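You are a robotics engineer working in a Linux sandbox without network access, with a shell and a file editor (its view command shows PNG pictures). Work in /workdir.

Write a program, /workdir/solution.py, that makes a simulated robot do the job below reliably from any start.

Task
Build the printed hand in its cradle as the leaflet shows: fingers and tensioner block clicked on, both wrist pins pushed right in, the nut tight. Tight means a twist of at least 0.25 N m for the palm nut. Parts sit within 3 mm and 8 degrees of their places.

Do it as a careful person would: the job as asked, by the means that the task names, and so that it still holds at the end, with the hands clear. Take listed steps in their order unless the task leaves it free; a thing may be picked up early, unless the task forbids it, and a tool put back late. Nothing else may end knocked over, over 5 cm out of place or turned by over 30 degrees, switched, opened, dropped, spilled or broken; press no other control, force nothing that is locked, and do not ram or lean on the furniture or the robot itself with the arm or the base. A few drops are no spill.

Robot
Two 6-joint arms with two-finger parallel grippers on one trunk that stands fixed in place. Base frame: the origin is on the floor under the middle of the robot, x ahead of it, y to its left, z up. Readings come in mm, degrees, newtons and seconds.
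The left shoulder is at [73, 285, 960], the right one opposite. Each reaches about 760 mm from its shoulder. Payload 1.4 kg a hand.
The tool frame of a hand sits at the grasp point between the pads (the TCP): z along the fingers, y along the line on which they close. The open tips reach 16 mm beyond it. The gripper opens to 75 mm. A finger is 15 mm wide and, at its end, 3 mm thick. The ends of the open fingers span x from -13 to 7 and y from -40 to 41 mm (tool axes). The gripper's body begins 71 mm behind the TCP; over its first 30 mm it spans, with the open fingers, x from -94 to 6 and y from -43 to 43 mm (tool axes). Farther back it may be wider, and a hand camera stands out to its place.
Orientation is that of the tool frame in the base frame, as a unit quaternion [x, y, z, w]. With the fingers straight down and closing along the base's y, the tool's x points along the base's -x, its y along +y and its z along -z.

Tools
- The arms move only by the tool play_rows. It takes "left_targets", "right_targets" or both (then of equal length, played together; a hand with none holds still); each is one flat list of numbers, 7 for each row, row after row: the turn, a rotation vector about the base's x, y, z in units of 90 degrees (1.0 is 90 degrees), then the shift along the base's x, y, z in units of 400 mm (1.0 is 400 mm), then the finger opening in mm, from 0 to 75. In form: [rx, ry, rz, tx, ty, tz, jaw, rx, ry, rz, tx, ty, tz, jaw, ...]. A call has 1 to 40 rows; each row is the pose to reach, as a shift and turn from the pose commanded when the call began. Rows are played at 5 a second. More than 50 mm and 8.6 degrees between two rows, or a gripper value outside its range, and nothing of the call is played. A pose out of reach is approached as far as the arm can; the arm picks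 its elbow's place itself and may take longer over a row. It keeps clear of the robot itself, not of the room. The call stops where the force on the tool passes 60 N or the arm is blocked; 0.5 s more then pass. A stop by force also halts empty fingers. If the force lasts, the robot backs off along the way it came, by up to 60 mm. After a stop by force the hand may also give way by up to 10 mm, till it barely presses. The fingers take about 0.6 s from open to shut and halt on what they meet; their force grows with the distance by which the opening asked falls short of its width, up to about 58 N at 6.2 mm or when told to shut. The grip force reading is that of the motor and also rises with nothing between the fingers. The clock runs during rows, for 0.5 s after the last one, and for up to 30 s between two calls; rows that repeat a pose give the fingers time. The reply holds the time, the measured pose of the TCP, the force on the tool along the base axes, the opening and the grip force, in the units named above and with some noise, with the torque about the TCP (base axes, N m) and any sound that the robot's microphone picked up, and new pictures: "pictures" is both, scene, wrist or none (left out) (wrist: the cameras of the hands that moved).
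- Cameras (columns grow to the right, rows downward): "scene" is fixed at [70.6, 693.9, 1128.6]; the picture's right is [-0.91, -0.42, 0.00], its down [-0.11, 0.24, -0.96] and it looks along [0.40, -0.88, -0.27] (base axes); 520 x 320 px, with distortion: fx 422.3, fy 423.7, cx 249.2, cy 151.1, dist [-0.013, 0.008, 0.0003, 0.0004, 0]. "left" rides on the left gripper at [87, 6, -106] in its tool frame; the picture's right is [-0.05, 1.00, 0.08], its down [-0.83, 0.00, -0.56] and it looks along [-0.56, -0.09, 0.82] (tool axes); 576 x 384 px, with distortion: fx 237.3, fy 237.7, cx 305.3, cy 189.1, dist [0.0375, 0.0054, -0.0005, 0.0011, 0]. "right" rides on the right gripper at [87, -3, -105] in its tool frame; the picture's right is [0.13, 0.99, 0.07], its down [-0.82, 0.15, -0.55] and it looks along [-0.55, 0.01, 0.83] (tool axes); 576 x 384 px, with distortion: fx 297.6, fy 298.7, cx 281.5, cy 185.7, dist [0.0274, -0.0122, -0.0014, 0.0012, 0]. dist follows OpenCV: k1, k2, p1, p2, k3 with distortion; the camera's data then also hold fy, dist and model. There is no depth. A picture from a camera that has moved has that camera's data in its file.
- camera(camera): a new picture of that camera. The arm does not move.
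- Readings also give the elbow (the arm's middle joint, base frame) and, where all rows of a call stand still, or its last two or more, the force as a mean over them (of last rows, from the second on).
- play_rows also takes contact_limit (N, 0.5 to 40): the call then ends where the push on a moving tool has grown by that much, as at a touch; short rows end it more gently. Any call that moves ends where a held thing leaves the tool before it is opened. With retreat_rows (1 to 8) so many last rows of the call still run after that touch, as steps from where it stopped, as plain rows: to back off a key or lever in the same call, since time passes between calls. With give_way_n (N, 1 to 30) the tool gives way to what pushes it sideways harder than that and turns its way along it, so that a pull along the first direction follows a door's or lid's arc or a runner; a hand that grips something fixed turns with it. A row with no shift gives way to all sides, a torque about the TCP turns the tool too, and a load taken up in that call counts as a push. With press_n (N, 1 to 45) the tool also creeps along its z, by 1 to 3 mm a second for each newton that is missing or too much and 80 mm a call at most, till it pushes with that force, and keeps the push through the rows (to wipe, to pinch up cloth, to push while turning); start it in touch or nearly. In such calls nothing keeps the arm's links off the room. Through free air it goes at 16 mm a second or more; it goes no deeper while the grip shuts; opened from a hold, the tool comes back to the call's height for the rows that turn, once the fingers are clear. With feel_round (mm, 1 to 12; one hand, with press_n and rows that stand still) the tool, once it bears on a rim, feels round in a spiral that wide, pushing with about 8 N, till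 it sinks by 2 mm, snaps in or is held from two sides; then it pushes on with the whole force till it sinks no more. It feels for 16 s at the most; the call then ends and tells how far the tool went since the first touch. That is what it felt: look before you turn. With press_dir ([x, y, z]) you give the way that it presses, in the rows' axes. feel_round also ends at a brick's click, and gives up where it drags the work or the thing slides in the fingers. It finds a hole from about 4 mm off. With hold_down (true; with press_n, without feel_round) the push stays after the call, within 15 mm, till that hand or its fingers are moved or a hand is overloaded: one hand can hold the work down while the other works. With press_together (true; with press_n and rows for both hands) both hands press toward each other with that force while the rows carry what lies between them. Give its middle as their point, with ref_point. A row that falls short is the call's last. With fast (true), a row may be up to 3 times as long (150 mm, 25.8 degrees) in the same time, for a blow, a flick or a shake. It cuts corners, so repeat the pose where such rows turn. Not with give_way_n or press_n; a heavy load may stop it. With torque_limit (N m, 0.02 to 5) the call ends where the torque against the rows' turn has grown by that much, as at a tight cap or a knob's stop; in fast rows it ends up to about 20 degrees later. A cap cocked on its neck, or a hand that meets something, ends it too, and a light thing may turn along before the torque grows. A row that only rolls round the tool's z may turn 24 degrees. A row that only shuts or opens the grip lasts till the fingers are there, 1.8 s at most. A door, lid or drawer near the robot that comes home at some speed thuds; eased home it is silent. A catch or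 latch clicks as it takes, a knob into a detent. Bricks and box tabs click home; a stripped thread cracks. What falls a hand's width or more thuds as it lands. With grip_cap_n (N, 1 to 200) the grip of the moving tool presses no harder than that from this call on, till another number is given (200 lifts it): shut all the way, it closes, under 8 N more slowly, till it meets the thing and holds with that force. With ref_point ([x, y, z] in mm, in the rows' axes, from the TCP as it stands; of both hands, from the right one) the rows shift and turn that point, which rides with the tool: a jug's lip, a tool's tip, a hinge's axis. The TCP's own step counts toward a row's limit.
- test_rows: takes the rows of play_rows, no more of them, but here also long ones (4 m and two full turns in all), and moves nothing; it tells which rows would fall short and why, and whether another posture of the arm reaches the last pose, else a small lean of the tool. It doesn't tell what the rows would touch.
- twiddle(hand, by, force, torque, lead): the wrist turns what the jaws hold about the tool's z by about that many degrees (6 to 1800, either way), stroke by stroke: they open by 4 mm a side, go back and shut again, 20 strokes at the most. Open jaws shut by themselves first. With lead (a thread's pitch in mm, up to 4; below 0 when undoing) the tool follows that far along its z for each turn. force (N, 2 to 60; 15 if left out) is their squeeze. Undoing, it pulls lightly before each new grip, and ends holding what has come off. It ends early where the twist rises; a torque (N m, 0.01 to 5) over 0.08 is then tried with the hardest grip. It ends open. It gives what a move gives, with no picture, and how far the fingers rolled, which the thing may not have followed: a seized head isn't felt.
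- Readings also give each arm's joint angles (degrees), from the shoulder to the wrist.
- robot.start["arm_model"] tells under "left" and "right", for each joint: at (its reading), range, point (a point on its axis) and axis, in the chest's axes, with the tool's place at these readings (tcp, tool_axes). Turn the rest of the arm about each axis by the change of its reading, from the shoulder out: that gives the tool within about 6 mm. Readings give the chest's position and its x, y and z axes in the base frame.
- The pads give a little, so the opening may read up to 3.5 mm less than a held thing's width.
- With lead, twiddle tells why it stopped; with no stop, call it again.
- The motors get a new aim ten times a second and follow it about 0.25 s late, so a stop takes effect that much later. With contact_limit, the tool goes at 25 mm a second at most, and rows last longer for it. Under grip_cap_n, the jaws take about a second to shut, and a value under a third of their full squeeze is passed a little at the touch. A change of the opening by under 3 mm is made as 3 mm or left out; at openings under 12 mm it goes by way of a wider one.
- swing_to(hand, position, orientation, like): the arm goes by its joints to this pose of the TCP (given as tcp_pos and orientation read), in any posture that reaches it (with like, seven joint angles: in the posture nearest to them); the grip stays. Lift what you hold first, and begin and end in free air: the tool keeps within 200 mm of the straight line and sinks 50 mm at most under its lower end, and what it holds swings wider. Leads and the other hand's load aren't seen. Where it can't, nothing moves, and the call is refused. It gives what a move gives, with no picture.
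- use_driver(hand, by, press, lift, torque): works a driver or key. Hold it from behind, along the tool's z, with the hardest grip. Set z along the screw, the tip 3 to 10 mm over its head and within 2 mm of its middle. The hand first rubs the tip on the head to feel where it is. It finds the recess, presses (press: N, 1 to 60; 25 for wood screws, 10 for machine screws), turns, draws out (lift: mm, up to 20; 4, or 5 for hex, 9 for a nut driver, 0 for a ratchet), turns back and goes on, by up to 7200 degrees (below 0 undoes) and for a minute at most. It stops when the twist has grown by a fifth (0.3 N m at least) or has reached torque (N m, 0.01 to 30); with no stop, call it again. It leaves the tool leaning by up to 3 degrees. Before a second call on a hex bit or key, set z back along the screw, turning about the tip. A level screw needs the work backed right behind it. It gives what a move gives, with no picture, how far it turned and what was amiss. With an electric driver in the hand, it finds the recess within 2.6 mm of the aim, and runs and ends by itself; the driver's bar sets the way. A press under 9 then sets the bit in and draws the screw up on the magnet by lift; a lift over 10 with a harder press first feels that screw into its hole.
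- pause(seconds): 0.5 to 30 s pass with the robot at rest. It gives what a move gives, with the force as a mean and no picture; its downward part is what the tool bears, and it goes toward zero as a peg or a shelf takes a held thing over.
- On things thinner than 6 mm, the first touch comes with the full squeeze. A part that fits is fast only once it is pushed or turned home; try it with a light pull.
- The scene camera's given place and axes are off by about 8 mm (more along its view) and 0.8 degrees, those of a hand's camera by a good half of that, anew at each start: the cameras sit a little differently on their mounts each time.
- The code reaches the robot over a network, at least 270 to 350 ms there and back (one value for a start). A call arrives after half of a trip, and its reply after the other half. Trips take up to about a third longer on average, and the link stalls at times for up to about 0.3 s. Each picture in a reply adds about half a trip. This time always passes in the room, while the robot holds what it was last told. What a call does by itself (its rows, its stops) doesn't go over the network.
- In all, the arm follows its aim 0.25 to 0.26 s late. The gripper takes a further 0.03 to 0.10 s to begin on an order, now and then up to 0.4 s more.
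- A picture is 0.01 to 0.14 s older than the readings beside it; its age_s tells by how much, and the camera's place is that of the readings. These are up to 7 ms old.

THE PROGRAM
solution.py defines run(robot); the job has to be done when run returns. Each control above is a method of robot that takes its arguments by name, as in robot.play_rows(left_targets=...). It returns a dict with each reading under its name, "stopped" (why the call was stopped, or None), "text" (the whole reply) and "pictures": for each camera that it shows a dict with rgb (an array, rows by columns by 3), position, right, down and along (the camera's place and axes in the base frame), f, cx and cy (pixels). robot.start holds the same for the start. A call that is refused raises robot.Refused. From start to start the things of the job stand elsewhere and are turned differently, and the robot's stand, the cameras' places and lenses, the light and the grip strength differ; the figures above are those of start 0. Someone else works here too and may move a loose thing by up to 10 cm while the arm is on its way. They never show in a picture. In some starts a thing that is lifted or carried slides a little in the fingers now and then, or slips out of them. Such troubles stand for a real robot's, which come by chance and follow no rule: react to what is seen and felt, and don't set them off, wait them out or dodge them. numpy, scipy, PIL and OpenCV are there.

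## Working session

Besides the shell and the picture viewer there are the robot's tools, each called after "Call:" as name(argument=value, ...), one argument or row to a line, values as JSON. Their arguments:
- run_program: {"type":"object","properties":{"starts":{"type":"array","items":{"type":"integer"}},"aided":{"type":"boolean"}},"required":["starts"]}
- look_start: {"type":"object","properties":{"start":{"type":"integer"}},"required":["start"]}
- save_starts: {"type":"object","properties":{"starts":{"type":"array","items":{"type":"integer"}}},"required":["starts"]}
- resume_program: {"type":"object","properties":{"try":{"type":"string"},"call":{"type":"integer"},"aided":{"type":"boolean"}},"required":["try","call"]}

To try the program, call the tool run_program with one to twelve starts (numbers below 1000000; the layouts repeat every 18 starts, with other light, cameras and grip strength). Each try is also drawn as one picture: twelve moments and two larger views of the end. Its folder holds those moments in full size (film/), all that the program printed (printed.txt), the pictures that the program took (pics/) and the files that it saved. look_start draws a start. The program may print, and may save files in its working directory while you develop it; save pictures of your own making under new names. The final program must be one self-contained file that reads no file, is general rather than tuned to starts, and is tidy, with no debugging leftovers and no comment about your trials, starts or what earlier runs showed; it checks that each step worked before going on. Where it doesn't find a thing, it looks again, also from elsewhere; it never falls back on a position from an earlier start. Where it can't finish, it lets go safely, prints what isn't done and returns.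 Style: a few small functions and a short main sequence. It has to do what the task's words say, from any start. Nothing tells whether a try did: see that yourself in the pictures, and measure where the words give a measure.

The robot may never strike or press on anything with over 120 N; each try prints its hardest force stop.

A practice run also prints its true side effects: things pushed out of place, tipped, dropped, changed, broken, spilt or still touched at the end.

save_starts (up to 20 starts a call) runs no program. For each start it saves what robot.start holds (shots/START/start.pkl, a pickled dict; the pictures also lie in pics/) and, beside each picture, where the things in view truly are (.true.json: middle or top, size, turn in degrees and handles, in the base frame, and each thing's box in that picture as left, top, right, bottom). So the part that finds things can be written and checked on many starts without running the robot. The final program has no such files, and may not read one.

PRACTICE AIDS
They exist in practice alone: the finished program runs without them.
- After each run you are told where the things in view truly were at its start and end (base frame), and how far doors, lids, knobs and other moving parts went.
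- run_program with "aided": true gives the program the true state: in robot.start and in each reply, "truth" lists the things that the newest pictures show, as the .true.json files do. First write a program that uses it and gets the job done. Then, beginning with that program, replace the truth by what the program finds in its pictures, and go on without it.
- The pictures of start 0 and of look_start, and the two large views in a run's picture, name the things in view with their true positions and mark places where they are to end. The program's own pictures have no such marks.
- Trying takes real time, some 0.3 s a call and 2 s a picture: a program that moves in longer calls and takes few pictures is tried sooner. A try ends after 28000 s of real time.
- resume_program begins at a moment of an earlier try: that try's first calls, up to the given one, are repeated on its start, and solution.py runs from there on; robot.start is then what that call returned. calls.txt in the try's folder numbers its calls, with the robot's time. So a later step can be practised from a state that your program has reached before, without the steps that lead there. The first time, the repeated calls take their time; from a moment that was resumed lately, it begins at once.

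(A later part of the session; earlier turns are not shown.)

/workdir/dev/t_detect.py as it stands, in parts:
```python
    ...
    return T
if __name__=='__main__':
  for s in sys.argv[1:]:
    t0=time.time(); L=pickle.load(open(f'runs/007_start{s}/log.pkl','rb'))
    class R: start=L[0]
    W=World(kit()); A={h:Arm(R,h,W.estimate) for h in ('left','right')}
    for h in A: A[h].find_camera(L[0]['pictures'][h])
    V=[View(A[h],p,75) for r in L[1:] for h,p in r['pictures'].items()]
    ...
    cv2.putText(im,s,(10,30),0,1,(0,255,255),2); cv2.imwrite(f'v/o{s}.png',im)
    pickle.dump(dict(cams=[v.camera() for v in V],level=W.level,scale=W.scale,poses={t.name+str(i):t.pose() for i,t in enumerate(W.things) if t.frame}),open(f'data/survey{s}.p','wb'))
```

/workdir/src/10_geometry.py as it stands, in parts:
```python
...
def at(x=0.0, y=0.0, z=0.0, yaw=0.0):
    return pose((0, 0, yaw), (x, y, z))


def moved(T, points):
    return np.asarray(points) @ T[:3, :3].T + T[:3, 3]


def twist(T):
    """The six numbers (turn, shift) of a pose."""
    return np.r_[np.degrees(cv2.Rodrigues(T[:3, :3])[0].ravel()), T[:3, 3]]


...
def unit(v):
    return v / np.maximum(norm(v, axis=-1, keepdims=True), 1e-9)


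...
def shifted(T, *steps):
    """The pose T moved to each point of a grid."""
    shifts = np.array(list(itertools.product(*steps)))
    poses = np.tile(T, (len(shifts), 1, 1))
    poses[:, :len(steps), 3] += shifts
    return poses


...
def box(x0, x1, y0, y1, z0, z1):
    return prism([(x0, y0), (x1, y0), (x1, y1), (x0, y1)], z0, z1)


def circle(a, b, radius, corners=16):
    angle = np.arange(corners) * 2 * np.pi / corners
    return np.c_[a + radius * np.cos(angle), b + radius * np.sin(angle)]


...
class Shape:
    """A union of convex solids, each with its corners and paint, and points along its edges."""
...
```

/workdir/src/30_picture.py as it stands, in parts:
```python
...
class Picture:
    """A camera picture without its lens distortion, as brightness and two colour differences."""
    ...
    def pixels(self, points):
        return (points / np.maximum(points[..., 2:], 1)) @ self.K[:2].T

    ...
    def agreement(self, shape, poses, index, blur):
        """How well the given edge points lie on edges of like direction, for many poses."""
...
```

View /workdir/v/a.png

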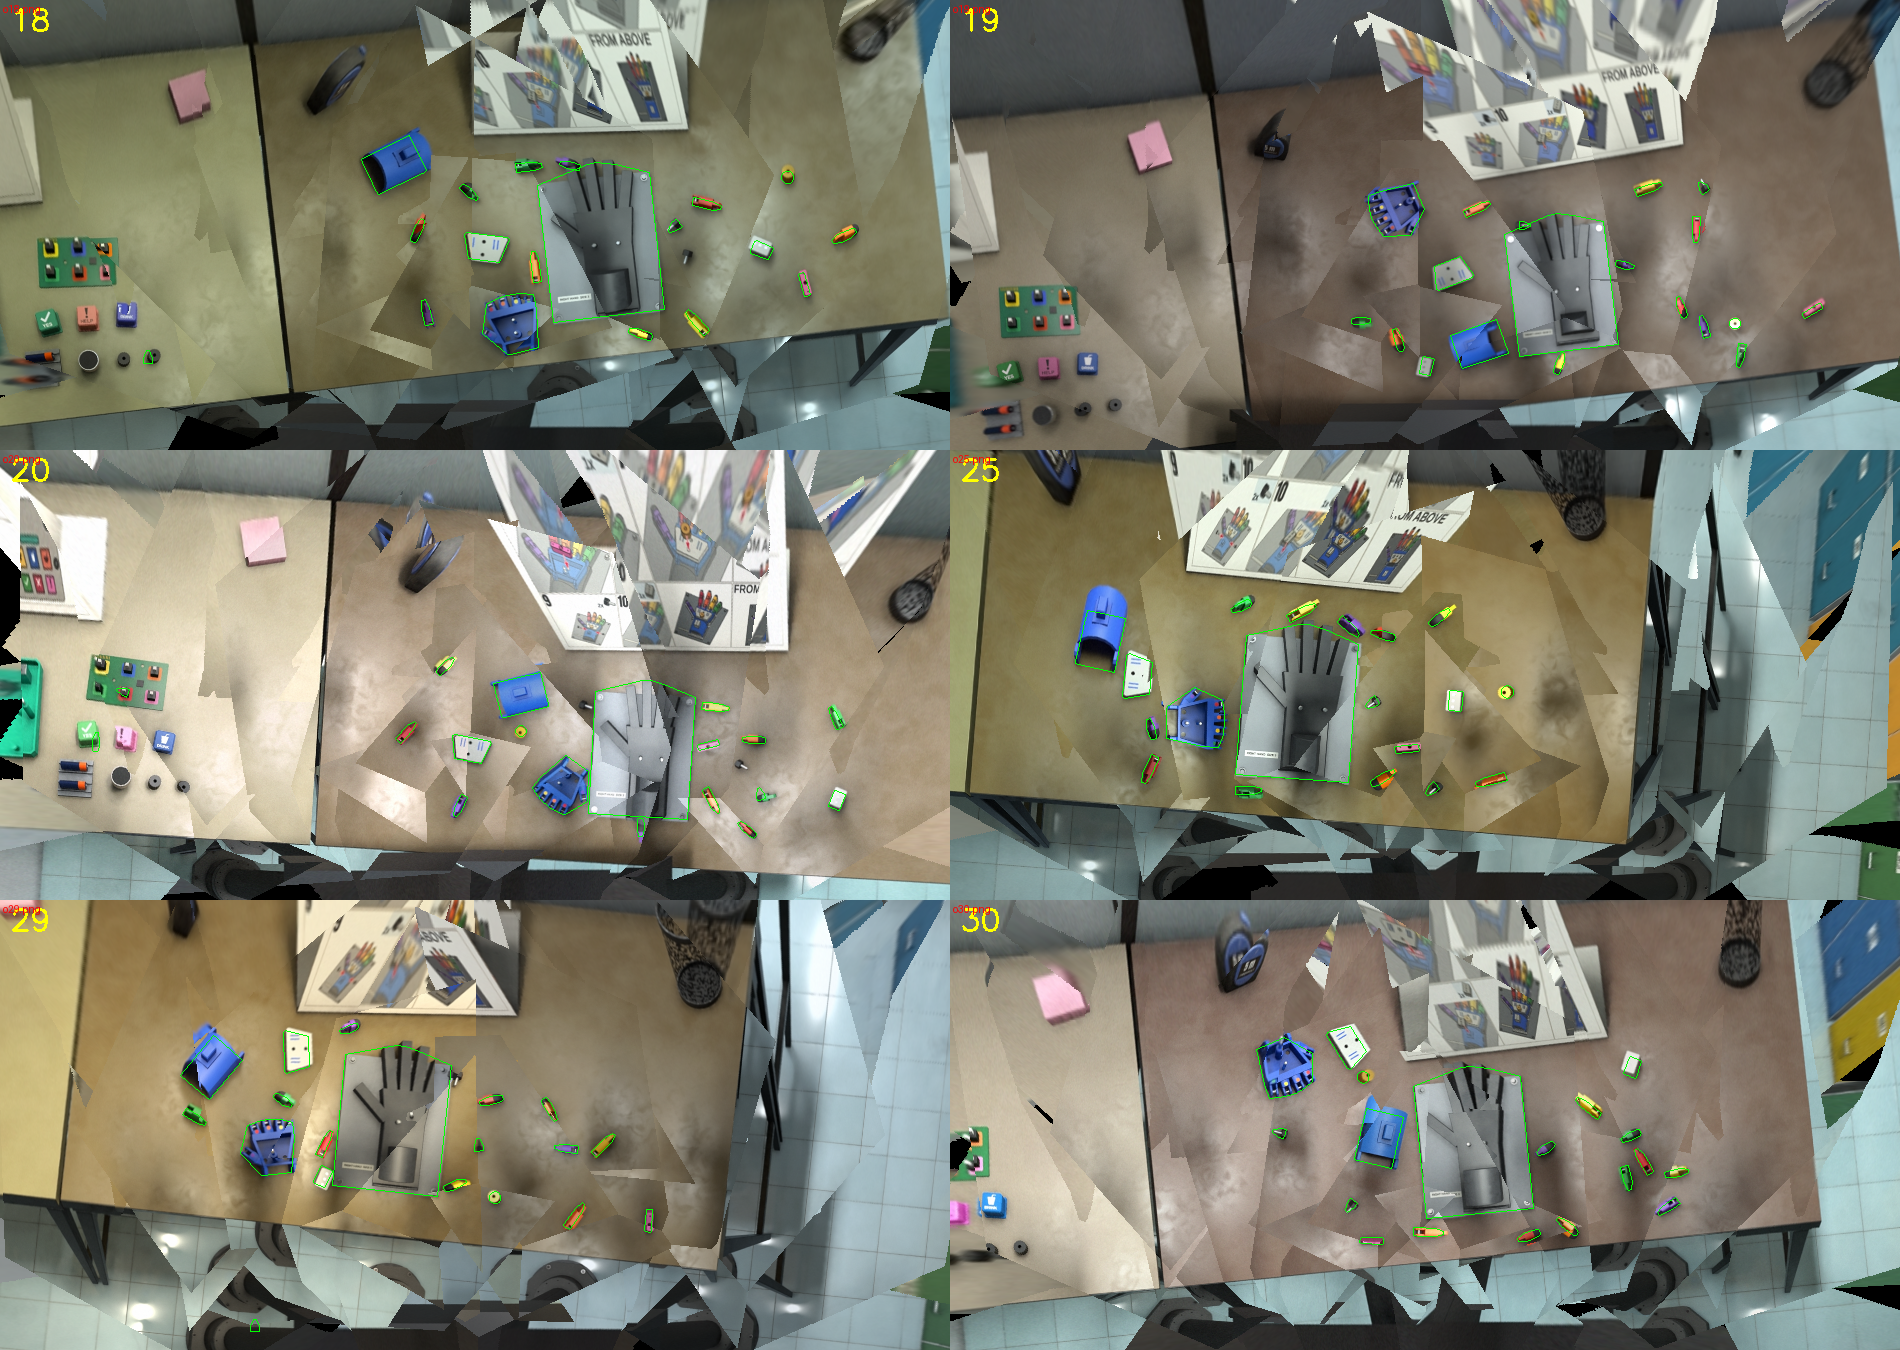

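```bash
cd /workdir
cat > /tmp/a.py <<'E'
exec(open('dev/t_detect.py').read().split("if __name__")[0])
from scipy.optimize import minimize
for s,x0 in ((18,(686,-210,1.5)),(19,(627,-295,9)),(20,(550,-402,0)),(25,(688,258,-5.5)),(29,(724,134,-1))):
    L=pickle.load(open(f'runs/007_start{s}/log.pkl','rb')); D=pickle.load(open(f'data/survey{s}.p','rb')); P=[Picture(p) for r in L[1:] for p in r['pictures'].values()]
    class S: pass
    def sc(x,blur):
        u=np.linspace(.03,.97,30)[:,None]; w,l,a=x[3]/2,x[4],np.radians(x[5]); c=np.array([(0,w,2),(0,-w,2),(l*np.sin(a),-w,2+l*np.cos(a)),(l*np.sin(a),w,2+l*np.cos(a))])
        S.points=np.vstack([c[i]*(1-u)+c[i-1]*u for i in range(4)]); S.tangents=np.repeat([unit(c[i]-c[i-1]) for i in range(4)],30,0)
        return -sum(p.agreement(S,[inv(C)@at(x[0],x[1],D['level'],x[2])],np.arange(120),blur)[0] for p,C in zip(P,D['cams']))
    x=min(([*x0,440,l,a] for l in range(270,340,8) for a in range(16,44,2)),key=lambda x:sc(x,4))
    for b in (4,1.5): x=minimize(sc,x,args=(b,),method='Nelder-Mead',options=dict(initial_simplex=np.vstack([x,x+np.diag([3,3,1,4,4,1])]),maxfev=300)).x
    cr=[v for k,v in D['poses'].items() if 'cradle' in k][0]
    print(s,x,sc(x,1.5),twist(inv(cr)@at(x[0],x[1],0,x[2]))[2:5])
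E
export OMP_NUM_THREADS=1 OPENBLAS_NUM_THREADS=1; python3 /tmp/a.py
```

```text
18 [ 683.76 -208.96    1.33  437.29  272.12   28.88] -3.0307794 [ -5.22 225.58  36.01]
19 [ 623.77 -306.55    9.55  424.88  261.2    29.43] -3.0522594 [  2.49 243.2  -47.16]
20 [ 548.28 -404.49   -0.54  443.12  271.11   29.12] -2.390662 [  2.94 208.8  -42.19]
25 [684.24 265.62  -5.71 431.12 188.7   29.52] -2.7361116 [ -1.24 246.02  48.95]
29 [720.28 136.    -0.85 445.07 289.21  29.48] -2.5689423 [  5.16 218.33  10.7 ]
```

```bash
cd /workdir && cat > /tmp/a.py <<'E'
exec(open('dev/t_detect.py').read().split("if __name__")[0])
P=[];C=[]
for s in (18,19,20,25,29,30):
    L=pickle.load(open(f'runs/007_start{s}/log.pkl','rb')); D=pickle.load(open(f'data/survey{s}.p','rb')); Q=[p for r in L[1:] for p in r['pictures'].values()]
    for i in (0,1,2,3,9,11): P.append(Picture(Q[i])); C.append(D['cams'][i])
class S: pass
S.points=np.c_[np.zeros(60),np.linspace(-350,350,60),np.zeros(60)]; S.tangents=S.points*0+[0,1,0]
G=shifted(at(),np.arange(80,200,2),[0],np.arange(780,950,2)); sc=sum(p.agreement(S,inv(c)@G,np.arange(60),1.2) for p,c in zip(P,C)).reshape(60,-1)
pk=(sc==cv2.dilate(sc,np.ones((7,7)))).ravel(); o=np.argsort(-sc.ravel()*pk)[:4]; print(np.c_[G[o,:3,3],sc.ravel()[o]])
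x,_,z=G[o[0],:3,3]
ims=[]
for i in (0,10,12,16,25,29):
    im=np.uint8(255*(P[i].rgb[...,::-1]/255)**.5).copy(); sh=Shape([(box(-20,x,-380,380,z-40,z),'a')],5); X=moved(inv(C[i]),sh.points)
    for u in P[i].pixels(X[X[:,2]>10]): cv2.circle(im,tuple(u.astype(int).tolist()),1,(0,255,0),-1)
    ims.append(im)
cv2.imwrite('v/a.png',np.vstack([np.hstack(ims[:3]),np.hstack(ims[3:])]))
E
export OMP_NUM_THREADS=1 OPENBLAS_NUM_THREADS=1; python3 /tmp/a.py
```

```text
[[162.     0.   794.     6.01]
 [160.     0.   856.     3.99]
 [184.     0.   780.     1.38]
 [184.     0.   842.     0.57]]
```

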